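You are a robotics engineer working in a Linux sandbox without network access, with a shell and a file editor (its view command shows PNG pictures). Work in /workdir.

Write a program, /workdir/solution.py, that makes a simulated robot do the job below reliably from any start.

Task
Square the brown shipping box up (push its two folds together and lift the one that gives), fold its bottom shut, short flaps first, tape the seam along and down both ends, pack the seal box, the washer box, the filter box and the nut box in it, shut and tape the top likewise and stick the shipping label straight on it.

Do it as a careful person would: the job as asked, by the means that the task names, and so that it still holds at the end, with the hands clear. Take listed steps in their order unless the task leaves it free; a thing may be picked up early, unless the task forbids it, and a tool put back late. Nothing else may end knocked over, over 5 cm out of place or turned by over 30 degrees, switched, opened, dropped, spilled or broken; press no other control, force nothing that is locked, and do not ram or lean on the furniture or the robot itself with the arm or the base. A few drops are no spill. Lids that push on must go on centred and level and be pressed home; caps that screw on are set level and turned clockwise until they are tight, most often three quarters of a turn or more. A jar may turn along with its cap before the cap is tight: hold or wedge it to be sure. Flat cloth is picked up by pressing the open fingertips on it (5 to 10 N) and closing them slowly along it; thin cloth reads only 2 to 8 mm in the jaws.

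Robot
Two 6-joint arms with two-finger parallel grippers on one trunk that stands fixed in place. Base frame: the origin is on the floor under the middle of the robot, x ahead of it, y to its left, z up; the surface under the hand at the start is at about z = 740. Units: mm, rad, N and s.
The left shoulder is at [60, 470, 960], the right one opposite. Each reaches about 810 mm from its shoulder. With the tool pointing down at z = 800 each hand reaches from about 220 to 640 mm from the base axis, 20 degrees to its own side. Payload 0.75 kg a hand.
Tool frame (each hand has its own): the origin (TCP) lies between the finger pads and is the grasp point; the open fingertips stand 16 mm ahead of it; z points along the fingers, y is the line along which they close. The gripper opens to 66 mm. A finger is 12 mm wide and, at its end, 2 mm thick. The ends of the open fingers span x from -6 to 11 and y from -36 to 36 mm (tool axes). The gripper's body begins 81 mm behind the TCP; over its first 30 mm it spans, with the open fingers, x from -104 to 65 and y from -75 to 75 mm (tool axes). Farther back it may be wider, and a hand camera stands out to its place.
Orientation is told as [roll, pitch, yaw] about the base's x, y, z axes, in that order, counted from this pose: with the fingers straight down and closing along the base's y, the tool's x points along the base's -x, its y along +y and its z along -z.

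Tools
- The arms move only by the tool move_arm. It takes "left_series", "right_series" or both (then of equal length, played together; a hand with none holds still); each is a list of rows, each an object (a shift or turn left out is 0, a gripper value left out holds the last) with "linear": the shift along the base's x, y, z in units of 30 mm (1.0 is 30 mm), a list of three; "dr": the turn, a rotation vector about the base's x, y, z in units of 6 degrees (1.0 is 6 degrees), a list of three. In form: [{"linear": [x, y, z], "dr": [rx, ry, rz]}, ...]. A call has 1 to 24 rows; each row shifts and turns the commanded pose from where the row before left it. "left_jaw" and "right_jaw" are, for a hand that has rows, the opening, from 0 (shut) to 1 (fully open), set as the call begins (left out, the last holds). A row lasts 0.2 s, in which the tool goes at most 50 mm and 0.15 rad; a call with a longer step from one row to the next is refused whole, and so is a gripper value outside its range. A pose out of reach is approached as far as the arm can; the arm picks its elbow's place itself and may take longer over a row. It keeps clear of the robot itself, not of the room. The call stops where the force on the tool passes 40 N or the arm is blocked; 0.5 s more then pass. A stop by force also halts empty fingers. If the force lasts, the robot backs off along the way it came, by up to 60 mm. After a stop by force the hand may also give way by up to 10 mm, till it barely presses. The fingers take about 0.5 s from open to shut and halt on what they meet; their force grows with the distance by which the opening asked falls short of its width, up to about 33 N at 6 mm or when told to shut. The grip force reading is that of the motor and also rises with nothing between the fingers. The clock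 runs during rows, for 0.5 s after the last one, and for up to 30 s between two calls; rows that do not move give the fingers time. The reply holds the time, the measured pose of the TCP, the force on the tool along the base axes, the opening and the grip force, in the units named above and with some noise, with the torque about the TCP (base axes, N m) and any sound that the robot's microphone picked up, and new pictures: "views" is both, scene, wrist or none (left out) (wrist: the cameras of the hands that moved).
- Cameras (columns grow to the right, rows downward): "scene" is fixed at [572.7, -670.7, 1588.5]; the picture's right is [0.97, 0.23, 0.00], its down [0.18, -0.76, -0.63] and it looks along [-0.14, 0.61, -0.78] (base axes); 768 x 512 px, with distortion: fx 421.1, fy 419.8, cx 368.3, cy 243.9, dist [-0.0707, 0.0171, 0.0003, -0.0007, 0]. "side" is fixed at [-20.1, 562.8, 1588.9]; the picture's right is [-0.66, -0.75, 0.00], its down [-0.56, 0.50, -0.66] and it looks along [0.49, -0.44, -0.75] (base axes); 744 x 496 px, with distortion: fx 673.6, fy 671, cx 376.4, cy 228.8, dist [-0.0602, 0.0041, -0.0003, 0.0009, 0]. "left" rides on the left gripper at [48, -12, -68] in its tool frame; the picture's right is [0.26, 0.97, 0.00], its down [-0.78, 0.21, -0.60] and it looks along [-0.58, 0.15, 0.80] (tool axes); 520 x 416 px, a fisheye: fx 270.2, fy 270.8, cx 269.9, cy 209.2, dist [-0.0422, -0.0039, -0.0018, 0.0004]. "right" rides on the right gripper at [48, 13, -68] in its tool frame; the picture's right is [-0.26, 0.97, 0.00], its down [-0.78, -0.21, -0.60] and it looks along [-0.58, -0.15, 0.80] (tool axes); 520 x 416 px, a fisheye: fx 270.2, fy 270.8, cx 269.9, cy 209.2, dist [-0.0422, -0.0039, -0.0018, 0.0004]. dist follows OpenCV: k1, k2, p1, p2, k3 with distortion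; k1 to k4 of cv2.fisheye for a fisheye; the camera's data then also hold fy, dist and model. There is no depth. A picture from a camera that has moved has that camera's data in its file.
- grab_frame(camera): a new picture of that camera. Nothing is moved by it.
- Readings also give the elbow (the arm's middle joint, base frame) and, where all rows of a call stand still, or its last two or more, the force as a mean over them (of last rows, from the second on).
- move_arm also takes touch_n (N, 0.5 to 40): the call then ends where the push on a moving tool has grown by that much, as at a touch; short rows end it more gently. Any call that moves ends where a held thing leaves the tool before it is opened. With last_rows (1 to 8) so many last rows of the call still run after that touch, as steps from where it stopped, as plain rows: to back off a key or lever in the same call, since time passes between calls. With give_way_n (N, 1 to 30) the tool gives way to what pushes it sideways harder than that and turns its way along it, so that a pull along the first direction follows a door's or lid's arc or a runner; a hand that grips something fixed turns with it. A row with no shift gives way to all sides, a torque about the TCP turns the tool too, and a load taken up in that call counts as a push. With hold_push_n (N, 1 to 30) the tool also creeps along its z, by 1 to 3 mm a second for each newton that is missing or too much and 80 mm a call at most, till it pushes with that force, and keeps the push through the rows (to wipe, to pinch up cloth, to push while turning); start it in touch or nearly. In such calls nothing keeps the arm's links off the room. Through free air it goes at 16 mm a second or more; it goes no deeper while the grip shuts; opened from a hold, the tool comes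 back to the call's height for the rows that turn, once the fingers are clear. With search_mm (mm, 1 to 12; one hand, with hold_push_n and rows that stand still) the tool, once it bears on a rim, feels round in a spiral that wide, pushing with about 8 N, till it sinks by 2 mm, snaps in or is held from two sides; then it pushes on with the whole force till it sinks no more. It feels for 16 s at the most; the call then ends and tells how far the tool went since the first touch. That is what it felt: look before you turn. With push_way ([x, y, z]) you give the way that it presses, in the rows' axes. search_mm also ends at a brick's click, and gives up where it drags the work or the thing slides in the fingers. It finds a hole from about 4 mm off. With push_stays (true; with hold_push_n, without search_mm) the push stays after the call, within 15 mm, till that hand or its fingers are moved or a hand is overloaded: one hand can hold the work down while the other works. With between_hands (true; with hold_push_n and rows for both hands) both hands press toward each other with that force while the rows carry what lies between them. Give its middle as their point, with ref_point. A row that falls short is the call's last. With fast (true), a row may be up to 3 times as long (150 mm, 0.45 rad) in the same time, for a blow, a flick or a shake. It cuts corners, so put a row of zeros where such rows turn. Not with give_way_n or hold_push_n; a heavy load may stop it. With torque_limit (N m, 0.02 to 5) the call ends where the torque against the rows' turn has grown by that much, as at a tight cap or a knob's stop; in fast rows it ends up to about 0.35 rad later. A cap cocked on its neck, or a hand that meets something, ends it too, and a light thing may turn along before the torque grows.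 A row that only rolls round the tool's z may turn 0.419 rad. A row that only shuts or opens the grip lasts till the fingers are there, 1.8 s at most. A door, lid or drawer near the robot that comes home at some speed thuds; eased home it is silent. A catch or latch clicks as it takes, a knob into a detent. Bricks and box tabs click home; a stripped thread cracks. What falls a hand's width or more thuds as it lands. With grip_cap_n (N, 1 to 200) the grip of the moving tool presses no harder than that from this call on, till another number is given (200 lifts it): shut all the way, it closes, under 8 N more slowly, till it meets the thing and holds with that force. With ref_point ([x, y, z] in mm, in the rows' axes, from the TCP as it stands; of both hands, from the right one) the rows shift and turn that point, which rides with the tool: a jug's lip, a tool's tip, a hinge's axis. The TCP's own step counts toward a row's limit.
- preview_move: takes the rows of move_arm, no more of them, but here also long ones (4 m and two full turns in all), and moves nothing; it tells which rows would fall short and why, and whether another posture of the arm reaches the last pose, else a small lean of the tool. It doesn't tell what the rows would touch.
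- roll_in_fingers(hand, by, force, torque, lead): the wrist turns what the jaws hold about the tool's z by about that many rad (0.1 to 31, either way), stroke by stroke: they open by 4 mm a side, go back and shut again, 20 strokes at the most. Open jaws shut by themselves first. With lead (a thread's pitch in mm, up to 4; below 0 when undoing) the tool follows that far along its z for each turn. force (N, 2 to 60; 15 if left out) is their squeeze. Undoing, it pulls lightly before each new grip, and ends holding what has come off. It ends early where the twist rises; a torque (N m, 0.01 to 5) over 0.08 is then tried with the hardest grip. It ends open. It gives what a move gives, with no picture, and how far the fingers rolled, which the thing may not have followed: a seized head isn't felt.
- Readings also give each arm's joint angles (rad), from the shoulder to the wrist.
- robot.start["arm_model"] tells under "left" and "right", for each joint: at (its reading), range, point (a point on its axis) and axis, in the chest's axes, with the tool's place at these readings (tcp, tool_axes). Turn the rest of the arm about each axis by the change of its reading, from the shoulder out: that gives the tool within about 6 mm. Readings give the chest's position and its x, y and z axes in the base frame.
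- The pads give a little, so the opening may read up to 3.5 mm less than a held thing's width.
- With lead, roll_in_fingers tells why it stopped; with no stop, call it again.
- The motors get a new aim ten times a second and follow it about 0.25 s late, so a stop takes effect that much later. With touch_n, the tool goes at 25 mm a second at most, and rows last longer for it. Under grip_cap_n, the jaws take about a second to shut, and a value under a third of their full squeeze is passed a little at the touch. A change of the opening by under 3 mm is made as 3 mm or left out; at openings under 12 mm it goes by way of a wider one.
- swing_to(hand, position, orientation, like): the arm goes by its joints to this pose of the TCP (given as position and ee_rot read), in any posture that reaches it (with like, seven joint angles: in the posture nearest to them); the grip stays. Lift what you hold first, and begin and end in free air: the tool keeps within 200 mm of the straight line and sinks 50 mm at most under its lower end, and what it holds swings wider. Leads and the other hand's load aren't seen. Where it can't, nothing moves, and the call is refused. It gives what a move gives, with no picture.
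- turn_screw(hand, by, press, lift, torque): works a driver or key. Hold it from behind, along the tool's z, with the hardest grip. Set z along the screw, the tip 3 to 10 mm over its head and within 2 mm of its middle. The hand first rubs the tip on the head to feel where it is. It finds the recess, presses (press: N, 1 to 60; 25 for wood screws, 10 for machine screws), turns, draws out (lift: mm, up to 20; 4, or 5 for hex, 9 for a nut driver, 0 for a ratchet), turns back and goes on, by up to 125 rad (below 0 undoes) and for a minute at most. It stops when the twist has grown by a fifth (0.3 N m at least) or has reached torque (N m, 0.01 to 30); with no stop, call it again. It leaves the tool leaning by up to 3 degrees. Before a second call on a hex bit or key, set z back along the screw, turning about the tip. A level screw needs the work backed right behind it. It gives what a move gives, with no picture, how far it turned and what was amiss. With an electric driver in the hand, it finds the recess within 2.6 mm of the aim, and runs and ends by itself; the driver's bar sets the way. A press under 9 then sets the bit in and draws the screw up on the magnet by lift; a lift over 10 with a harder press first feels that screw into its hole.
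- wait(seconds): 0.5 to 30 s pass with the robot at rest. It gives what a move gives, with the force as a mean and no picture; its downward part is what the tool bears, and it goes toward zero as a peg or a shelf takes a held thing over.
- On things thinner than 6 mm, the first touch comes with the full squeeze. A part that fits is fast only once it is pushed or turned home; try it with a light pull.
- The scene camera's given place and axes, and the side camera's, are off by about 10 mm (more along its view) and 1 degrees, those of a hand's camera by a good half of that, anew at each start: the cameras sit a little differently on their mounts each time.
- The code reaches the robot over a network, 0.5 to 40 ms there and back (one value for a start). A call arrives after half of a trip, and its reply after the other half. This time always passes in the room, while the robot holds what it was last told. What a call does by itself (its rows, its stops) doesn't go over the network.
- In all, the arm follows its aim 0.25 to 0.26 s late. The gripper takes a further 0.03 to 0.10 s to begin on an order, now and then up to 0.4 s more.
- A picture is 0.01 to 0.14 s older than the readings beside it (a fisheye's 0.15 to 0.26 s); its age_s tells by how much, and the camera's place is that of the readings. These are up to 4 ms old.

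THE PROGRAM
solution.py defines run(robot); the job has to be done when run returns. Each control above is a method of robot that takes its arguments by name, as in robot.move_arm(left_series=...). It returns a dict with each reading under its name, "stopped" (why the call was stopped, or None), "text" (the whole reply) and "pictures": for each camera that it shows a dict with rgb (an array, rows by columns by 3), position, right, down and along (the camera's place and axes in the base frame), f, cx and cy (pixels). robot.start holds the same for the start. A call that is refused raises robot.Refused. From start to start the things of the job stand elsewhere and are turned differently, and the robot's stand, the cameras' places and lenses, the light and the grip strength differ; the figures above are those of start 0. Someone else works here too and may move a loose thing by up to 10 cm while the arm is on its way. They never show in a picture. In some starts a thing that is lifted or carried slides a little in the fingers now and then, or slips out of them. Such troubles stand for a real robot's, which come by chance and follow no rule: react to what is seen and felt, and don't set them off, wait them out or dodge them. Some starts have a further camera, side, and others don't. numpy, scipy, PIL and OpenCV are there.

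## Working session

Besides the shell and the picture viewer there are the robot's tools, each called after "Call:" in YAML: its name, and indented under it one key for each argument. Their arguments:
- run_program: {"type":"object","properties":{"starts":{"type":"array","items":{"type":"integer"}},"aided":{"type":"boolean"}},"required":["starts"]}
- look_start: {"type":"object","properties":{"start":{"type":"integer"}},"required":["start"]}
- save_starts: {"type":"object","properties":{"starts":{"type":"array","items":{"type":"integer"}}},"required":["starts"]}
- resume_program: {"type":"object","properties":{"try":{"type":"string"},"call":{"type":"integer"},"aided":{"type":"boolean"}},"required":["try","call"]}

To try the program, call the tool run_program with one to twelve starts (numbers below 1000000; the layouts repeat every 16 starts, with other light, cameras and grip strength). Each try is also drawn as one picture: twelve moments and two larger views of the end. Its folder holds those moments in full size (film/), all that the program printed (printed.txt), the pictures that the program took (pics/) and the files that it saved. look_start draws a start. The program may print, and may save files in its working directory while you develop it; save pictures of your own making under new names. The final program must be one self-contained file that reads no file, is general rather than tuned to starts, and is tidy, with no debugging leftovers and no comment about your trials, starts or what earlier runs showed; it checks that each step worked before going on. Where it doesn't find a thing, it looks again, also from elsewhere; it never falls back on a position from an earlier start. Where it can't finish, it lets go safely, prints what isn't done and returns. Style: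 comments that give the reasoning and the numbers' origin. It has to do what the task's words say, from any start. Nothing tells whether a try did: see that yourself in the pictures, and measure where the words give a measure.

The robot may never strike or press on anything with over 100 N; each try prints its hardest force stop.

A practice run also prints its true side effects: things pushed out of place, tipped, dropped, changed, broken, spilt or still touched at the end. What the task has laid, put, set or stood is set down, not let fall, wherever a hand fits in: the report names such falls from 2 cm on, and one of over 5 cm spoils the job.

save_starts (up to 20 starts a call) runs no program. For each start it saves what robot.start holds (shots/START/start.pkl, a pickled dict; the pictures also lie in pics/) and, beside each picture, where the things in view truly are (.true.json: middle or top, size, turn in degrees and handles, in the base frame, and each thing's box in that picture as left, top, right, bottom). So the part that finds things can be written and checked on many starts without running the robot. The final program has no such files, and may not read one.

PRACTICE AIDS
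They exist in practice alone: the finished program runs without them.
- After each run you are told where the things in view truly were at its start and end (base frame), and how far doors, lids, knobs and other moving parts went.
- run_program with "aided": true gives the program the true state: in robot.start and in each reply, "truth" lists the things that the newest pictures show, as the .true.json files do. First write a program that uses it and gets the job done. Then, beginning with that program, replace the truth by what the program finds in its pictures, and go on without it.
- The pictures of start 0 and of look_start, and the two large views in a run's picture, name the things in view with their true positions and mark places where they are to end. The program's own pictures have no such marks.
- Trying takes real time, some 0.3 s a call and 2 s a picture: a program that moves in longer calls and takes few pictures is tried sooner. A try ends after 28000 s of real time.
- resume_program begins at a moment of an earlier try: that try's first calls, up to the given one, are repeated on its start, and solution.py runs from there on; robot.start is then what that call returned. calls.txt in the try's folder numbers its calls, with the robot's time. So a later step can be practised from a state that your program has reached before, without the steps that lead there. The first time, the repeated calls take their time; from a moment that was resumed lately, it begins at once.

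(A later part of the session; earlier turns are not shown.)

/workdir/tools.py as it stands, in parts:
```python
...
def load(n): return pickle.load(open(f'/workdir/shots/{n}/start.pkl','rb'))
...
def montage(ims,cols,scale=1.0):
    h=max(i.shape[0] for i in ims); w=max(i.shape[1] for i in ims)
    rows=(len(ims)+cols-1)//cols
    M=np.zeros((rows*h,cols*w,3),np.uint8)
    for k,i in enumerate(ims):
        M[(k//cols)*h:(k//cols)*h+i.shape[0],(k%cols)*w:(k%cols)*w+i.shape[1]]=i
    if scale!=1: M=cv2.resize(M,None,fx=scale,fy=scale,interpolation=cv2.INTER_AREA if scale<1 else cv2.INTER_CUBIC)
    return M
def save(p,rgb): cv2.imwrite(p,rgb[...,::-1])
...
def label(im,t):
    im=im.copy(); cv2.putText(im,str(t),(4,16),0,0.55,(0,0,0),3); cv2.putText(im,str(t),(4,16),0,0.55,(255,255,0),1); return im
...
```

```bash
cd /workdir && cat exp2.py exp3.py exp4.py exp5.py
```

```text
from exp1 import *
def pinch_local(lean=35,along=20,depth=35,flip=1):
    a=np.radians(lean)
    return Pose([along,76.75,-127+depth],tool_axes(vec(-np.sin(a),0,np.cos(a)),-flip*Y))
def standup_boxes(B,clear=12,n=10):
    yaw0=np.degrees(np.arctan2(B.R[1,0],B.R[0,0]))
    boxes=[B]
    for s in np.linspace(0,1,n):
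        R=turn(Z,s*(SPOT_YAW+180-yaw0))@B.R@turn(X,90*s)
        z=TABLE+clear+127*abs(R[2,2])+78.5*abs(R[2,1])
        p=B.p[:2]+(SPOT-B.p[:2])*min(1,1.5*s); boxes.append(Pose([p[0],p[1],z],R))
    boxes.append(boxes[-1].shifted(-clear*Z))
    return boxes
if __name__=='__main__':
  for y in (-20,50,130):
    B=Pose([470,y,818.5],np.column_stack([Y,Z,X]))
    for lean in (25,35,45):
      for flip in (1,-1):
        G=pinch_local(lean,flip=flip)
        print(y,lean,flip,check('left',[B@G@Pose([0,0,-70])]+[b@G for b in standup_boxes(B)]))
def pad_short(T,h,a,r,w=44):
    al=np.degrees(np.arctan2(T.R[1,0],T.R[0,0])); o=-SIDE[h]*X
    dip=np.interp(a,[0,45,90,134,150],[68,62,62,70,76])
    R=hand_axes(al if h=='left' else al+180,dip,-90*SIDE[h])
    if h=='right': R=turn(T.R[:,0],15)@R
    s=np.sign(R[:,1]@(T.R@o)); b=np.radians(a); n=np.cos(b)*o+np.sin(b)*Z
    return tip_pose(T@(111.75*o-5.75*Z+r*(np.cos(b)*Z-np.sin(b)*o)+2.5*n),R,(2,s*(w/2+0.5),16))
if __name__=='__main__':
  for z in (919.75,845.5):
    T=Pose([*SPOT,z],turn(Z,SPOT_YAW))
    for h in HANDS: print(check(h,[pad_short(T,h,a,np.interp(a,[60,100,134],[58,42,34])) for a in range(-15,135,10)]), f1(pad_short(T,h,0,58).R[:,2]*100))
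def long_pose(T,h,a,x=0,r=None):
    al=np.degrees(np.arctan2(T.R[1,0],T.R[0,0])); o=SIDE[h]*Y
    R=hand_axes(al+10,60) if h=="left" else hand_axes(al+112,54)
    return flap_pose(T,o,76.75*o-1.75*Z,x*X,a,r or np.interp(a,[30,90],[54,44]),R)
def straddle(T,a,x=-82,dip=63,sink=0):
    al=np.degrees(np.arctan2(T.R[1,0],T.R[0,0])); b=np.radians(a); R=hand_axes(al,dip)
    return tip_pose(T@(vec(x,76.75-43*np.sin(b),-1.75+43*np.cos(b))+(3.5-sink)*vec(0,np.cos(b),np.sin(b))),R,(2,33.75,16))
if __name__=='__main__':
  for z in (919.75,845.5):
    T=Pose([*SPOT,z],turn(Z,SPOT_YAW))
    for x in (0,20):
      for h in HANDS: print(check(h,[long_pose(T,h,a,x) for a in range(-15,95,15)]))
      print('gap',[round(gap(hull(long_pose(T,'left',a,x),0),hull(long_pose(T,'right',a,x),0))) for a in (45,70,90)],[round(gap(hull(straddle(T,a)),hull(long_pose(T,'right',90,x),0))) for a in (30,60,90)])
    print(check('left',[straddle(T,a) for a in (20,60,90)]))
def az_of(T): return np.degrees(np.arctan2(T.R[1,0],T.R[0,0]))
def far_pose(T,a,x=-40,sink=0): return flap_pose(T,Y,76.75*Y-1.75*Z,x*X,a,np.interp(a,[30,90],[60,42]),hand_axes(az_of(T)+5,63),sink)
def near_pose(T,a,sink=0): return flap_pose(T,-Y,-76.75*Y-1.75*Z,np.interp(a,[35,85],[-35,30])*X,a,np.interp(a,[30,90],[62,44]),hand_axes(az_of(T)+np.interp(a,[35,85],[100,112]),56),sink)
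def back_stop(T,d=0,x=-40):
    R=hand_axes(az_of(T)+90,60); return touching(T@vec(x,-78.5+d,-16),-T.R[:,1],R,0)
def far_pose(T,a,x=-10,sink=0): return flap_pose(T,Y,76.75*Y-1.75*Z,x*X,a,np.interp(a,[30,90],[60,46]),hand_axes(az_of(T)+5,61),sink)
def near_pose(T,a,sink=0): return flap_pose(T,-Y,-76.75*Y-1.75*Z,15*X,a,np.interp(a,[30,90],[60,46]),hand_axes(az_of(T)+103,56),sink)
def back_stop(T,d=0,x=-10):
    R=hand_axes(az_of(T)+90,57); return touching(T@vec(x,-78.5+d,-16),-T.R[:,1],R,0)
def far_stop(T,d=0): return touching(T@vec(15,78.5+4-d,-15),T.R[:,1],hand_axes(az_of(T),58),0)
XF=-20
def far_pose(T,a,sink=0): return flap_pose(T,Y,76.75*Y-1.75*Z,XF*X,a,np.interp(a,[30,90],[62,48]),hand_axes(az_of(T)+5,61),sink)
def near_pose(T,a,sink=0): return flap_pose(T,-Y,-76.75*Y-1.75*Z,XF*X,a,np.interp(a,[30,90],[62,48]),hand_axes(az_of(T)+95,56),sink)
def back_stop(T,d=0): return touching(T@vec(XF,-78.5+d,-16),-T.R[:,1],hand_axes(az_of(T)+90,57),0)
def far_pinch(T): return Pose(T@vec(XF-3,76.75,50),hand_axes(az_of(T),68))
def both_down(T,z,x=-82): return tip_pose(T@vec(x,0,z+2.7),hand_axes(az_of(T),63),(2,0,16))
from exp2 import *
# gun frame: origin at the roller's centre, x=u (away from the handle), y=v, z=w
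def grip_local(delta=90,flip=1,back=197,deep=-10):
    d=np.radians(delta); z=vec(np.cos(d),0,-np.sin(d))
    return Pose([-back,33,deep],tool_axes(z,-flip*Y))
def gun_at(T,x,z,tau,y=0):
    t=np.radians(tau); u=vec(np.sin(t),0,-np.cos(t)); w=-Y
    return T@Pose([x,y,z],np.column_stack([u,np.cross(w,u),w]))
def stroke(T,tend=55):
    return [gun_at(T,*p) for p in [(150,-55,0),(125,-55,0),(125,0,0),(113,12,0),(50,12,0),(0,12,0),(-50,12,10),(-113,12,tend-10),(-125,0,tend),(-125,-40,tend),(-125,-75,tend),(-125,-75,30)]]
if __name__=='__main__':
  for flip in (1,-1):
    for delta in (80,90,100,110):
      G=grip_local(delta,flip); print('flip',flip,'delta',delta,f1(G.R[:,0]))
      print('  pick',check('right',[Pose([x+141,y-50,775],turn(Z,a))@G for x in (399,503) for y in (-233,-425) for a in (-5,5)]))
      for bent in (-1,1):
        print('  ',bent,check('right',[g@G for z in (919.75,845.5) for g in stroke(Pose([*SPOT,z],turn(Z,SPOT_YAW)))],bent))
def true_gun(rig):
    g=things(rig.reply)['red tape gun']; return Pose(g['centre'],turn(Z,g['yaw']))@Pose([141.5,-50.5,0])
def gun_err(rig,G):
    g=things(rig.reply).get('red tape gun')
    if not g: return 'gun unseen'
    I=(rig.pose('right')@G.inv()).inv()
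    return 'gun ctr off %s handle off %s tilt %s'%(f1(I@g['centre']-vec(-141.5,50.5,0)),f1(I@g['handles'][0]-vec(-234.5,33.5,0)),g['tilt'])
GUN=np.array([(u,v,w) for u,v in [(12,0),(0,-12),(-10,24),(-51,60),(-103,113),(-156,60),(-103,8),(-295,23),(-295,43),(-66,98),(-141,98)] for w in (-29,29)],float)
def true_grip(rig):
    """tool pose in the gun's frame, from the truth"""
    g=things(rig.reply).get('red tape gun'); H=rig.pose('right')
    if not g: return None
    c,h=vec(*g['centre']),vec(*g['handles'][0])
    R=Rotation.align_vectors([unit(c-h),-H.R[:,1]],[unit(vec(93,17,0)),Y],weights=[100,1])[0].as_matrix()
    K=Pose(c-R@vec(-141.5,50.5,0),R); G=K.inv()@H
    P('   grip p',f1(G.p),'delta %.1f'%np.degrees(np.arctan2(-G.R[2,2],G.R[0,2])),'twist %.1f'%np.degrees(np.arcsin(G.R[1,2])),'w %.1f'%rig.width('right'))
    return G
def jpath(hand,poses,n=10,bent=1):
    q=[joints_for(hand,p,bent)[0] for p in poses]
    return [forward(hand,a+(b-a)*s)[0] for a,b in zip(q,q[1:]) for s in np.linspace(0,1,n)]
def gun_pose(rig):
    g=things(rig.reply).get('red tape gun'); H=rig.pose('right')
    if not g: return None
    c,h=vec(*g['centre']),vec(*g['handles'][0])
    R=Rotation.align_vectors([unit(c-h),-H.R[:,1]],[unit(vec(93,17,0)),Y],weights=[100,1])[0].as_matrix()
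    return Pose(c-R@vec(-141.5,50.5,0),R)
def gunlog(rig,T,G,tag=''):
    K=gun_pose(rig); H=rig.pose('right'); Ti=T.inv(); b=things(rig.reply)
    s='%s cmd %s read %s'%(tag,f0((Ti@rig.aim['right']@G.inv()).p),f0((Ti@H@G.inv()).p))
    if K:
        k=Ti@K; g=K.inv()@H
        s+=' true %s tau %.0f lean %.0f dl %.0f tw %.0f'%(f0(k.p),np.degrees(np.arctan2(k.R[0,0],-k.R[2,0])),np.degrees(np.arcsin(k.R[1,0])),np.degrees(np.arctan2(-g.R[2,2],g.R[0,2])),np.degrees(np.arcsin(g.R[1,2])))
    s+=' F%s w%.1f'%(f0(T.R.T@rig.force('right')),rig.width('right'))
    s+=' '+' '.join('%s=%.0f'%(k[0]+k.split()[1][0],b[k]['now']) for k in b if k.split()[0] in('front','back') and k.endswith('flap') and b[k]['now']>10)
    if 'inside top' in b: s+=' box '+f0(Ti@vec(*b['inside top']['centre']))
    P(s); extra(rig)
def side_hold(T,z,x=20,y=58,az=-35,dip=60):
    return tip_pose(T@vec(x,y,z),hand_axes(az_of(T)+az,dip),(2,0,16))
def gunhull(K):
    from dev import _surf
    return K@np.vstack([_surf(-156,12,-12,113,-29,29),_surf(-295,-156,23,43,-18,18)])
def side_hold(T,z,x=-40,y=62,az=-50,dip=55,roll=-60):
    return tip_pose(T@vec(x,y,z),hand_axes(az_of(T)+az,dip,roll),(2,0,16))
def gunhull(K):
    from dev import _surf
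    a=np.radians(np.arange(0,360,10))
    disc=lambda u,v,r,w:np.array([(u+k*r*np.cos(t),v+k*r*np.sin(t),s) for t in a for k in (1,.7,.4) for s in np.linspace(-w,w,7)])
    return K@np.vstack([disc(-103.5,60.5,52.5,24),disc(0,0,12,27),_surf(-175,-60,0,75,-29,-26),_surf(-60,0,-5,40,-29,-26),_surf(-295,-175,23,43,-18,18)])
def armhull(hand,pose):
    q=joints_for(hand,pose)[0]; _,_,pts=forward(hand,q); s,e,w=pts[0],pts[2],pts[3]
    return np.vstack([s+(e-s)*np.linspace(0,1,20)[:,None],e+(w-e)*np.linspace(0,1,20)[:,None]])
from exp3 import *
def chuck(B,s,d=20,lam=15,way=1,sq=0):
    """left: open tips on the +Y wall of the frame B (x seam, z up, at the box's middle), box rolled by 180*s about the axis"""
    R=tool_axes(-Y,X)            # real camera (tool +x) up or down?
    if R[2,0]<0: R=tool_axes(-Y,-X)
    R=turn(Y,way*180*s)@R
    line=R[:,1]; lean=lam*np.cos(np.pi*s)
    R=turn(turn(Y,way*180*s)@X,lean)@R
    return B@touching(vec(0,HALF_W-sq,-d),Y,R,0)
def tail(B,d=20,sq=0,az=15,dip=12,roll=0):
    R=hand_axes(90+az,dip,roll)
    return B@touching(vec(0,-HALF_W+sq,-d),-Y,R,0)
if __name__=='__main__':
    B=Pose([*SPOT,866.2],turn(Z,SPOT_YAW))
    lift=lambda s:np.interp(s,[0,.01,.2,.8,.99,1],[0,30,75,75,0,-33.5])
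    for way in (1,-1):
        path=[chuck(B.shifted(lift(s)*Z),s,way=way) for s in np.linspace(0,1,11)]
        print(way,check('left',path),f1(path[0].R[:,2]*100),f1(path[-1].R[:,2]*100),f0(path[5]@vec(-110,0,-120)))
        print([round(joints_for('left',p)[0][5],2) for p in path])
    for az in (0,10,18):
      for roll in (0,180):
        path=[tail(B.shifted(lift(s)*Z),az=az,roll=roll) for s in np.linspace(0,1,11)]
        print(az,roll,check('right',path),f1(path[0].R[:,0]*100))
def pivot(B,h,s,sq=0,d=38):
    """closed fingertips on a long wall, rolled by 180*s degrees"""
    if h=='left': R=hand_axes(-90,12,ROLL0[h]+180*s)
    else: R=hand_axes(90+12,12,ROLL0[h]-180*s)
    return B@tip_pose(vec(0,SIDE[h]*(HALF_W+1-sq),-d),R,(2,0,16))
ROLL0={'left':180-20,'right':35+180}
if __name__=='__main__':
    B=Pose([*SPOT,866.2],turn(Z,SPOT_YAW))
    lift=lambda s:np.interp(s,[0,.01,.2,.7,.99,1],[0,30,90,90,40,2.5])
    for l0,r0 in ((180,35),(160,35),(200,215),(180,180),(180,145),(0,35),(0,-35)):
      ROLL0.update(left=l0,right=r0)
      for h in HANDS:
        path=[pivot(B.shifted(lift(s)*Z),h,s) for s in np.linspace(0,1,11)]
        print(ROLL0[h],check(h,path),[round(float(joints_for(h,p)[0][5]),1) for p in path[::2]],f0(path[5]@vec(-110,0,-120)))
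def pivot(B,h,s,sq=0,d=30):
    """closed fingertips on a long wall, rolled by 180*s degrees"""
    R=hand_axes(-90,17,180+180*s) if h=='left' else hand_axes(90+12,12,250-180*s)
    return B@tip_pose(vec(0,SIDE[h]*(HALF_W+1-sq),-d),R,(2,0,16))
def splay(T,h,a,r=58,x=0):
    """closed fingertips on the inner face of a long flap bent outward by a"""
    o=SIDE[h]*Y; b=np.radians(a)
    R=hand_axes(az_of(T)+5,61) if h=='left' else hand_axes(az_of(T)+95,68)
    n=-np.cos(b)*o+np.sin(b)*Z
    pt=76.75*o-1.75*Z+x*X+r*(np.cos(b)*Z+np.sin(b)*o)+1.75*n
    return touching(T@pt,T.R@n,R), T.R@n
if __name__=='__main__':
    T=Pose([*SPOT,845.5],turn(Z,SPOT_YAW))
    for x in (0,-15):
      for h in HANDS: print(check(h,[splay(T,h,a,x=x)[0] for a in range(-15,85,10)]))
      print([round(gap(hull(splay(T,'left',a,x=x)[0],0),hull(splay(T,'right',a,x=x)[0],0))) for a in (-25,-15,0,20,80)])
    print(truth_items:=[(t['name'],t['size'],t['yaw']) for t in __import__('tools').truth(4).values() if 'size' in t and 'shipping' not in t['name']])
def splay(T,h,a,r=58,x=0):
    o=SIDE[h]*Y; b=np.radians(a)
    R=hand_axes(az_of(T)-3,58) if h=='left' else hand_axes(az_of(T)+92,62)
    n=-np.cos(b)*o+np.sin(b)*Z
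    pt=76.75*o-1.75*Z+x*X+r*(np.cos(b)*Z+np.sin(b)*o)+1.75*n
    return touching(T@pt,T.R@n,R), T.R@n
def slot_pose(T,sx,sy,h,lean=13):
    """(grip in the item's frame, item's pose in the slot); item's frame at its middle, x along its length"""
    G=tip_pose(vec(-14 if sx>0 else 17,0,h/2-14),hand_axes(0,69 if sx>0 else 86),(2,0,16))
    S=T@Pose([44*sx,35*sy,-105.5+7+h/2+6],turn(X,lean*sy))
    return G,S
if __name__=='__main__':
    print([round(gap(hull(splay(T,'left',a)[0],0),hull(splay(T,'right',a)[0],0))) for a in (-25,-15,0,20,80)])
    for sx in (1,-1):
        for sy in (1,-1):
            G,S=slot_pose(T,sx,sy,38); print(sx,sy,check('left',[S@G,(S@G).shifted(170*Z)]))
def far_pinch(T,a=0):
    """a: the far flap's angle inward"""
    p=T.inv()@Pose(T@vec(XF-3,76.75,50),hand_axes(az_of(T),68 if a>-10 else 55))
    return T@p.turned(turn(X,a),vec(0,76.75,-1.75))
def flap_now(rig,T,y):
    I=things(rig.reply); up='top' if T.p[2]<880 else 'bottom'
    c=[t for k,t in I.items() if k.endswith(up+' flap') and k.split()[0] in('front','back') and (T.inv()@vec(*t['centre']))[1]*y>0]
    return c[0]['now']
if __name__=='__main__':
    for a in (-45,-30,0): print(check('left',[far_pinch(T,a),far_pinch(T,a)@Pose([0,0,-60])]))
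from dev import *
from taping import *
def label_grip(az=40,dip=18,roll=90,x=-46,y=-24):
    return tip_pose(vec(x,y,0),hand_axes(az,dip,roll),(2,0,12))
if __name__=='__main__':
    T=Pose([386,-10,845.5],turn(Z,-27)); T=Pose([395,-28,845.5],turn(Z,-32))
    for az in (25,40,60):
      for roll in (90,-90):
        G=label_grip(az,18,roll)
        print(az,roll,f0(100*G.R[:,0]),check('right',[Pose(c)@G for c in ((439,-465,821),(475,-368,821),(486,-560,821),(543,-457,821))]),'|',check('right',[T@Pose([0,-33,z])@G for z in (5,50)]))
def label_grip(dip=20,az=40,x=-46,y=-24):
    return tip_pose(vec(x,y,0),turn(Y,dip)@hand_axes(az,0,90),(2,0,11))
if __name__=='__main__':
    G=label_grip(); print(check('right',[Pose(c)@G for c in ((439,-465,821),(475,-368,821),(486,-560,821),(543,-457,821))]))
    for d in (10,15,20): print(check('right',[T@Pose([0,-33,z])@label_grip(d) for z in (3,50)]),cl(hull(Pose([0,-33,3])@label_grip(d),12),slabs(dict(near=90,far=90))))
```

```bash
cd /workdir && for r in 021 024 051 052 064; do echo "=== $r"; cat runs/${r}_start4/solution.py; done
```

```text
=== 021
import sys
sys.path.insert(0,'/workdir')
from dev import *
def run(robot):
    rig=Rig(robot)
    def frame():
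        b=things(rig.reply)['brown shipping box']; return Pose([b['centre'][0],b['centre'][1],0],turn(Z,b['yaw']+90)), b['yaw']+90
    R0=tool_axes(heading(-50,62),heading(40)); l0=vec(3,0,16)
    rig.travel(left=tip_pose([400,-15,800],R0,l0))
    rig.move(left=tip_pose([400,-15,715],R0,l0),step=6,touch_n=8)
    rig.move(left=rig.aim['left'].shifted(-4*Z),step=4)
    rig.move(left=rig.aim['left'].shifted(vec(52,-5,0)),step=8)
    rig.move(left=rig.aim['left'].shifted(60*Z)); rig.anchor('left')
    robot.grab_frame(camera='side'); rig.move(left=rig.aim['left'].shifted(10*Z)); rep(rig,'free',{'left':l0})
    F,a0=frame()
    RL,lL=spat(a0-15,49,1,0); lL=vec(2,-2,16); RR,lR=spat(a0+95,58,1)
    tl=lambda: rig.pose('left')@lL
    tr=lambda: rig.pose('right')@lR
    L={'left':lL}; Rr={'right':lR}; B={**L,**Rr}
    PL=lambda *p: tip_pose(F@vec(*p),RL,lL)
    PR=lambda *p: tip_pose(F@vec(*p),RR,lR)
    rig.travel(left=PL(-138,-10,850),right=PR(-70,-272,850),jaws={'left':0})
    rig.reach(left=PL(-138,-10,765),right=PR(-70,-272,765))
    rig.move(left=PL(-138,-10,715),step=4,touch_n=8); zl=tl()[2]; rep(rig,'touch',B)
    rig.anchor('left')
    rig.move(right=PR(-70,-272,715),step=4,touch_n=8); zr=tr()[2]
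    rig.anchor('right')
    rig.reach(left=PL(-138,-10,zl+12),right=PR(-70,-272,zr+12));
    for x in (-132,-125):
        rig.reach(left=PL(x,-10,zl+5),within=1.5,step=5); rep(rig,'fwd',L)
    rig.move(left=rig.aim['left'].shifted(vec(2,0,-11)),step=4); rep(rig,'press',L)
    F,a0=frame()
    for y in (-266,-257):
        rig.reach(right=PR(-70,y,zr+3),within=1.5,step=5); rep(rig,'in',Rr)
    def arc(th,closed=False):
        a=np.radians(th); r=np.interp(th,[0,30,80],[145,144,138]); x=np.interp(th,[10,60],[-70,-40])
        R,l=spat(a0+95,np.interp(th,[10,50],[58,47]),1)
        if closed: l=vec(2,-2,16); r=125
        return tip_pose(F@vec(x,-110-r*np.cos(a)-3*np.sin(a),zr+2+r*np.sin(a)-3*np.cos(a)*(th>90)),R,l)
    def go(a,b,c=False): rig.move(right=[arc(t,c) for t in np.linspace(a,b,int(abs(a-b)/8)+2)[1:]],step=12); rep(rig,'to %d'%b,Rr)
    go(0,30); go(30,60); go(60,90)
    robot.grab_frame(camera='side')
    save_state(rig,'up',zl=zl,zr=zr,F=(F.p,F.R),a0=a0)
    go(90,110)
    rig.reply=robot.wait(seconds=25)
    rig.move(right=arc(90)); rig.move(right=rig.aim['right'].shifted(vec(0,-110,30)),step=12); rep(rig,'out',Rr)
    rig.move(right=arc(35,True).shifted(vec(0,-40,30)),jaws={'right':0}); rig.move(right=arc(35,True))
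    go(35,130,True); go(130,40,True)
    go(40,130,True); rig.reply=robot.wait(seconds=20); go(130,40,True)
    robot.grab_frame(camera='side');robot.grab_frame(camera='scene')
    save_state(rig,zl=zl,zr=zr,F=(F.p,F.R),a0=a0)
=== 024
import sys
sys.path.insert(0,'/workdir')
from exp2 import *
def run(robot):
    rig=Rig(robot)
    B=true_box(rig)
    G=pinch_local(25,25,25,-1); G.p[0]-=153.5/2*np.cos(np.radians(B.shear))
    boxes=standup_boxes(B)
    rig.travel(left=(B@G@Pose([0,0,-70])).shifted(20*Z),jaws={'left':66})
    rig.reach(left=B@G@Pose([0,0,-60])); rig.reach(left=B@G,step=15); st(rig,'near',['left'])
    robot.grab_frame(camera='left')
    rig.move(jaws={'left':0},rest=4); st(rig,'grip',['left']); true_box(rig)
    rig.move(left=boxes[1]@G,step=10); st(rig,'lift',['left']); true_box(rig)
    rig.move(left=[b@G for b in boxes[2:6]],step=20); st(rig,'half',['left']); true_box(rig)
    rig.move(left=[b@G for b in boxes[6:-1]],step=20); st(rig,'up',['left']); true_box(rig)
    save_state(rig,'held')
    rig.move(left=boxes[-1]@G,step=8,rest=2); st(rig,'down',['left']); true_box(rig)
    rig.move(jaws={'left':50},rest=3)
    rig.move(left=rig.aim['left']@Pose([0,0,-70]),step=20); st(rig,'off',['left'])
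    B=true_box(rig)
    save_state(rig,'stood')
=== 051
import sys
sys.path.insert(0,'/workdir')
from exp4 import *
def run(robot):
    rig=DRig(robot); S=load_state(rig,'050_start4','returned')
    B=true_box(rig); T=true_top(B); B=Pose(B.p,T.R); lag=lagger(rig,B)
    W=B.R[:,1]
    rig.travel(left=pivot(B,'left',0,-50).shifted(120*Z),right=pivot(B,'right',0,-60).shifted(170*Z),jaws={'left':0,'right':0})
    rig.move(**{h:pivot(B,h,0,-40) for h in HANDS})
    rig.reach(**{h:pivot(B,h,0,-6) for h in HANDS}); lag('near')
    trim={h:np.zeros(3) for h in HANDS}
    def go(frames,F=9,step=12):
        rig.move(**{h:[rig.loaded(h,pivot(b,h,s),(-SIDE[h]*F*W,TIP)).shifted(trim[h]) for b,s in frames] for h in HANDS},step=step)
        b,s=frames[-1]
        e={h:pivot(b,h,s)@TIP-rig.pose(h)@TIP for h in HANDS}; common=(e['left']+e['right'])@W/2
        for h in HANDS: trim[h]+=0.6*(e[h]-W*(e[h]@W)+common*W)
        lag('s %.2f'%s); P('      ',{h:f0(B.R.T@e[h]) for h in HANDS})
    go([(B,0)],9,6)
    robot.grab_frame(camera='side')
    off=lambda s:vec(-25*np.sin(np.pi*s),0,np.interp(s,[0,.2,.7,1],[35,70,70,15]))
    for a,b in ((0,0),(0,.25),(.25,.5),(.5,.75),(.75,1)):
        go([(B.shifted(off(s)),s) for s in np.linspace(a,b,5)[1:]]); robot.grab_frame(camera='side')
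    E=B.shifted((60-73.5-3)*Z)
    go([(E,1)],9,6)
    rig.move(**{h:pivot(E,h,1,-20) for h in HANDS},step=6); lag('off')
    rig.move(**{h:pivot(E,h,1,-50).shifted(60*Z) for h in HANDS}); true_box(rig)
    save_state(rig,'turned')
=== 052
import sys
sys.path.insert(0,'/workdir')
from exp4 import *
def run(robot):
    rig=DRig(robot); S=load_state(rig,'051_start4','turned')
    B=true_box(rig); T=true_top(B); lag=lagger(rig,T)
    at=lambda a:{h:splay(T,h,a)[0] for h in HANDS}
    rig.move(**{h:rig.aim[h].shifted(110*Z) for h in HANDS})
    rig.travel(**{h:p.shifted(70*Z+SIDE[h]*20*T.R[:,1]) for h,p in at(-12).items()})
    rig.reach(**{h:p.shifted(40*Z) for h,p in at(-12).items()})
    rig.reach(**at(-12),step=10); lag('in')
    def go(a,b):
        rig.move(**{h:[rig.loaded(h,splay(T,h,x)[0],(-splay(T,h,x)[1]*np.interp(x,[-5,15],[0,8]),TIP)) for x in np.linspace(a,b,4)[1:]] for h in HANDS},step=8); lag(b)
    for a,b in ((-12,10),(10,30),(30,55),(55,80)): go(a,b)
    robot.grab_frame(camera='side')
    rig.move(**{h:[at(a)[h] for a in (70,50,30)] for h in HANDS},step=12); lag('back')
    rig.move(**{h:p.shifted(60*Z) for h,p in at(10).items()})
    B=true_box(rig); T=true_top(B)
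    save_state(rig,'splayed')
    rig.move(right=rig.aim['right'].shifted(vec(-20,-170,40)))
    I=things(rig.reply)
    for name,(sx,sy) in zip(('seal box','washer box','filter box','nut box'),((1,-1),(1,1),(-1,1),(-1,-1))):
        t=I[name]; h=t['size'][2]; G,S=slot_pose(T,sx,sy,h)
        opts=[Pose(t['centre'],turn(Z,t['yaw']+k)) for k in (0,180)]
        K=max(opts,key=lambda k:min(joints_for('left',k@G)[1],60)-20*abs(joints_for('left',k@G)[0][5]))
        P(name,check('left',[K@G]))
        rig.travel(left=(K@G).shifted(120*Z),jaws={'left':66})
        rig.reach(left=(K@G).shifted(25*Z),within=1.5); rig.reach(left=K@G,step=8); st(rig,'at',['left'])
        rig.move(jaws={'left':0},rest=4,grip_cap_n=14); st(rig,'grip',['left'])
        rig.move(left=(K@G).shifted(190*Z),step=25); st(rig,'up',['left'])
        rig.travel(left=(S@G).shifted(185*Z))
        rig.reach(left=(S@G).shifted(60*Z),step=20); rig.reach(left=S@G,step=8); st(rig,'in',['left'])
        robot.grab_frame(camera='side'); rig.reply=robot.wait(seconds=.5); t=things(rig.reply).get(name); P(t and (f0(T.inv()@vec(*t['centre'])),t['tilt']))
        rig.move(jaws={'left':rig.width('left')+9},rest=3)
        rig.move(left=(S@G).shifted(130*Z),step=20)
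        true_box(rig); t=things(rig.reply).get(name); P(t and (f0(T.inv()@vec(*t['centre'])),t['tilt'],t['yaw']))
    rig.travel(left=rig.aim['left'].shifted(vec(0,200,50))); true_box(rig)
    save_state(rig,'packed')
=== 064
import sys
sys.path.insert(0,'/workdir')
from exp5 import *
def run(robot):
    rig=DRig(robot); load_state(rig,'061_start4','taped'); rig.anchor(*HANDS)
    T,A=true_state(rig); Lb=Pose([450,-450,821]); G=label_grip(22,55,-46,-26)
    def see(tag,cams=('scene','side')):
        for c in cams: robot.grab_frame(camera=c)
        rig.reply=robot.wait(seconds=0.5); t=things(rig.reply).get('shipping label'); st(rig,tag,['right']); P('    ',t and (f0(T.inv()@vec(*t['centre'])),t['yaw'],t['tilt'],t['foot_top_z']))
    p=(Lb@G).shifted(4*Z); back=p@Pose([0,0,-45])
    rig.move(right=rig.aim['right'].shifted(60*Z))
    rig.travel(right=back.shifted(90*Z),left=look_pose('left',T@vec(0,-30,0),200,-70,90),jaws={'right':30})
    rig.reach(right=back)
    rig.reach(right=p,step=10); see('at',())
    rig.move(jaws={'right':0},rest=4); see('shut',())
    rig.move(right=[p.shifted(vec(0,0,45)),p.shifted(vec(-20,0,130))],step=12); see('up',('scene',))
    at=lambda x,z:T@Pose([x,-33,z])@G
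    rig.travel(right=at(14,105)); rig.reach(right=at(14,70)); see('over',('left','scene','side'))
    save_state(rig,'over',T=(T.p,T.R))
    rig.reach(right=at(13,50),step=6); see('50',('left',))
    rig.reach(right=at(2,20),step=6); see('20',('left',))
    save_state(rig,'down',T=(T.p,T.R))
    rig.move(jaws={'right':12},rest=3); see('open',('left',))
    rig.move(right=at(2,20).shifted(T.R@vec(-5,-30,5)),step=6); see('out',('left',))
    rig.move(right=at(2,20).shifted(T.R@vec(0,-90,60)),step=12); see('out',('left','scene','side'))
    save_state(rig,'laid',T=(T.p,T.R))
```

```bash
cd /workdir && ls shots/0/pics shots/1/pics; cat show.py show4.py py last states; cat > tmp/m.py <<'E'
from tools import *
ims=[]
for n in range(16):
    s=load(n); p=s['pictures']
    ims.append(label(cv2.resize(p['scene']['rgb'],(512,341),interpolation=cv2.INTER_AREA),n))
    print(n,{k:(v['rgb'].shape[:2],np.round(v['position']).tolist(),round(v['f'])) for k,v in p.items() if k in('scene','side')})
save('tmp/v.png',montage(ims,4))
E
./py tmp/m.py
```

```text
shots/0/pics:
000_left.json
000_left.png
000_left.true.json
000_right.json
000_right.png
000_right.true.json
000_scene.json
000_scene.png
000_scene.true.json
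000_side.json
000_side.png
000_side.true.json

shots/1/pics:
000_left.json
000_left.png
000_left.true.json
000_right.json
000_right.png
000_right.true.json
000_scene.json
000_scene.png
000_scene.true.json
000_side.json
000_side.png
000_side.true.json
import sys,glob,json
from tools import *
# usage: show.py run cam idxs(comma, negative ok) [crop x0,y0,x1,y1] [scale] [cols]
run=glob.glob('/workdir/runs/'+sys.argv[1]+'*')[0] if '_' not in sys.argv[1] else '/workdir/runs/'+sys.argv[1]
fs=sorted(glob.glob(run+'/pics/*_%s.png'%sys.argv[2]),key=lambda f:int(f.split('/')[-1].split('_')[0]))
idx=range(len(fs)) if sys.argv[3]=='all' else [int(i) for i in sys.argv[3].split(',')]
ims=[]
for i in idx:
    im=rd(fs[i])
    if len(sys.argv)>4 and sys.argv[4]!='-':
        x0,y0,x1,y1=map(int,sys.argv[4].split(',')); im=im[y0:y1,x0:x1]
    s=float(sys.argv[5]) if len(sys.argv)>5 else 1
    if s!=1: im=cv2.resize(im,None,fx=s,fy=s,interpolation=cv2.INTER_CUBIC if s>1 else cv2.INTER_AREA)
    ims.append(label(gamma(im,0.8),fs[i].split('/')[-1][:-4]))
cols=int(sys.argv[6]) if len(sys.argv)>6 else max(1,min(len(ims),1400//ims[0].shape[1]))
save('/workdir/tmp/v.png',montage(ims,cols))
import sys,glob
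from tools import *
# usage: show4.py run idxs(of all pictures) [scale] [cols]
run=glob.glob('/workdir/runs/'+sys.argv[1]+'*')[0]
fs=sorted(glob.glob(run+'/pics/*.png'),key=lambda f:int(f.split('/')[-1].split('_')[0]))
s=float(sys.argv[3]) if len(sys.argv)>3 else 1
ims=[]
for i in sys.argv[2].split(','):
    im=rd(fs[int(i)]); h=int(416*s); im=cv2.resize(im,(int(im.shape[1]*h/im.shape[0]),h),interpolation=cv2.INTER_AREA)
    c=np.zeros((h,int(624*s),3),np.uint8); c[:,:im.shape[1]]=im[:,:c.shape[1]]
    ims.append(label(gamma(c,0.8),fs[int(i)].split('/')[-1][:-4]))
save('/workdir/tmp/v.png',montage(ims,int(sys.argv[4]) if len(sys.argv)>4 else 2))
#!/bin/bash
cd /workdir; PYTHONPATH=/workdir:/workdir/src:$PYTHONPATH exec python3 "$@"
#!/bin/bash
# newest run dir(s)
cd /workdir/runs; n=$(ls | tail -1 | cut -d_ -f1); for d in ${n}_*; do echo "== $d  ($(wc -l < $d/calls.txt) calls)"; cat $d/log.txt 2>/dev/null | sed 's/ L \[[^]]*\]//; s/ n [0-9]* res [0-9.]*//; s/-0\.0,/0,/g; s/\b0\.0,/0,/g' | cut -c1-${W:-200} | tail -${1:-200}; done
#!/usr/bin/env python3
import sys,glob,pickle,os
sys.path[:0]=['/workdir','/workdir/src']
runs=sorted(glob.glob('/workdir/runs/%s*'%(sys.argv[1] if len(sys.argv)>1 else sorted(os.listdir('/workdir/runs'))[-1][:3])))
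for d in runs:
    calls=[l.split() for l in open(d+'/calls.txt') if l[0].isdigit()]
    out=[]
    for f in glob.glob(d+'/*.pkl'):
        if f.endswith('moves.pkl'): continue
        try: t=pickle.load(open(f,'rb'))['t']
        except Exception as e: continue
        c=[int(c[0]) for c in calls if abs(float(c[1])-t)<0.051 and c[3]!='grab_frame']
        out.append((c[-1] if c else -1,os.path.basename(f)[:-4]))
    print(os.path.basename(d),' '.join('%s@%d'%(n,c) for c,n in sorted(out)))
0 {'scene': ((512, 768), [573.0, -671.0, 1588.0], 421), 'side': ((496, 744), [-20.0, 563.0, 1589.0], 674)}
1 {'scene': ((512, 768), [831.0, 651.0, 1364.0], 548), 'side': ((496, 744), [-592.0, -1436.0, 2300.0], 674)}
2 {'scene': ((512, 768), [-129.0, 566.0, 1757.0], 670), 'side': ((496, 744), [-487.0, 906.0, 2321.0], 674)}
3 {'scene': ((512, 768), [842.0, 671.0, 1455.0], 562), 'side': ((496, 744), [-588.0, -1522.0, 2161.0], 674)}
4 {'scene': ((512, 768), [-50.0, 692.0, 1958.0], 670), 'side': ((496, 744), [890.0, 350.0, 1681.0], 536)}
5 {'scene': ((512, 768), [104.0, -973.0, 1805.0], 623), 'side': ((496, 744), [-286.0, 614.0, 1805.0], 674)}
6 {'scene': ((512, 768), [32.0, 739.0, 1793.0], 670), 'side': ((496, 744), [4.0, -320.0, 1793.0], 569)}
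7 {'scene': ((512, 768), [393.0, 972.0, 1380.0], 569), 'side': ((496, 744), [-261.0, 1824.0, 2206.0], 674)}
8 {'scene': ((512, 768), [97.0, -776.0, 1914.0], 638), 'side': ((496, 744), [1002.0, 508.0, 1529.0], 592)}
9 {'scene': ((512, 768), [159.0, -808.0, 1451.0], 529), 'side': ((496, 744), [-168.0, 1231.0, 1869.0], 674)}
10 {'scene': ((512, 768), [870.0, -708.0, 1512.0], 494), 'side': ((496, 744), [-399.0, -1299.0, 1816.0], 674)}
11 {'scene': ((512, 768), [-295.0, 633.0, 1825.0], 670), 'side': ((496, 744), [948.0, 647.0, 1364.0], 590)}
12 {'scene': ((512, 768), [-298.0, -751.0, 2263.0], 670), 'side': ((496, 744), [591.0, 721.0, 1466.0], 564)}
13 {'scene': ((512, 768), [50.0, -693.0, 1536.0], 555), 'side': ((496, 744), [791.0, 638.0, 1416.0], 588)}
14 {'scene': ((512, 768), [863.0, 672.0, 1402.0], 643), 'side': ((496, 744), [-839.0, -1422.0, 2046.0], 674)}
15 {'scene': ((512, 768), [-162.0, 978.0, 1891.0], 670), 'side': ((496, 744), [242.0, -846.0, 1532.0], 501)}
```

View /workdir/tmp/v.png

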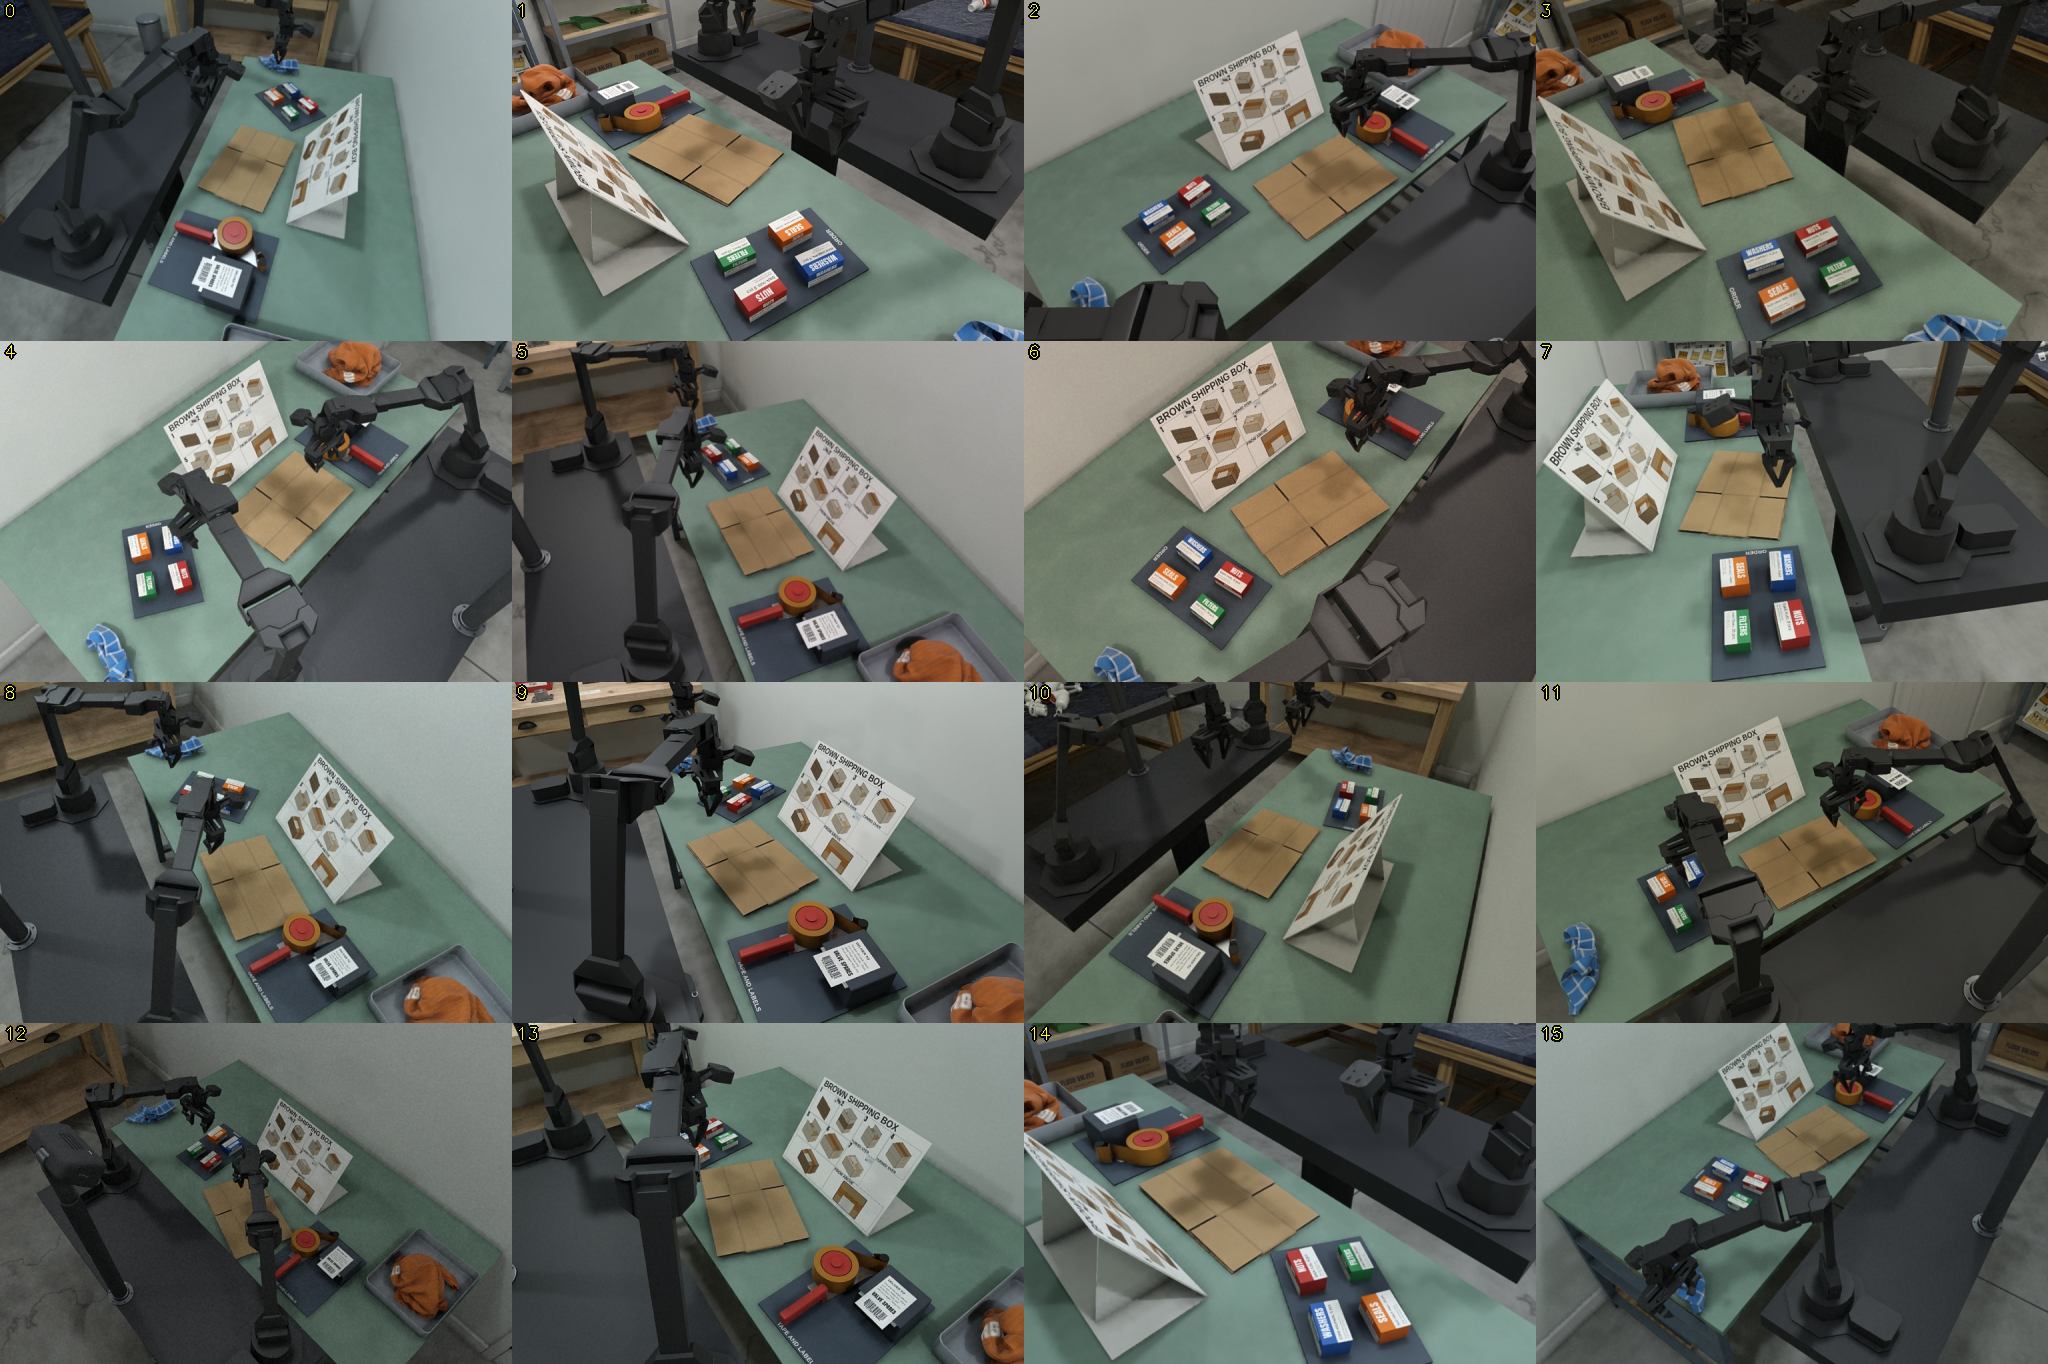

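```bash
cd /workdir && cat > tmp/m.py <<'E'
from tools import *
ims=[]
for n in (0,3,10,12):
    s=load(n); p=s['pictures']
    ims+= [label(p[k]['rgb'],'%d %s'%(n,k)) for k in ('left','right')]
save('tmp/v.png',montage(ims,4))
print({k:v for k,v in load(0)['pictures']['left'].items() if k!='rgb'})
print(load(0).keys())
E
./py tmp/m.py; ls runs/*/pics/*_left.png runs/*/pics/*_right.png | cut -d/ -f2 | uniq -c
```

```text
{'position': array([ 414.3,  331.9, 1078.5]), 'right': array([-0.2522,  0.9676,  0.0125]), 'down': array([0.79  , 0.1985, 0.5802]), 'along': array([ 0.5588,  0.1563, -0.8144]), 'f': 270.2, 'cx': 269.9, 'cy': 209.2, 'fy': 270.8, 'dist': array([-0.0422, -0.0039, -0.0018,  0.0004]), 'model': 'fisheye', 'age_s': 0.221}
dict_keys(['stopped', 'text', 't', 'left_position', 'left_ee_rot', 'left_force', 'left_moment', 'left_gripper_width', 'left_grip_force', 'left_joint angles', 'left_elbow', 'right_position', 'right_ee_rot', 'right_force', 'right_moment', 'right_gripper_width', 'right_grip_force', 'right_joint angles', 'right_elbow', 'chest position', 'chest axes', 'pictures', 'arm_model'])
     11 002_start4
      2 003_start4
     10 004_start4
      2 005_start4
      6 006_start4
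      2 007_start4
      2 008_start4
      2 009_start21
      2 009_start4
      2 010_start21
      2 011_start4
      2 012_start4
      6 013_start4
      4 014_start4
      4 015_start4
      2 016_start4
      2 018_start4
      2 021_start4
      8 022_start4
      1 024_start4
      1 030_start4
      1 031_start4
      1 032_start4
      2 033_start4
      4 034_start4
      3 036_start4
      4 038_start4
      2 039_start4
      1 040_start4
      2 041_start4
      1 042_start4
      1 043_start4
      1 044_start4
      2 045_start4
      2 046_start10
      3 047_start4
      1 049_start4
      1 056_start4
      5 059_start4
      1 060_start4
      1 061_start4
      4 062_start4
      6 063_start4
      6 064_start4
```

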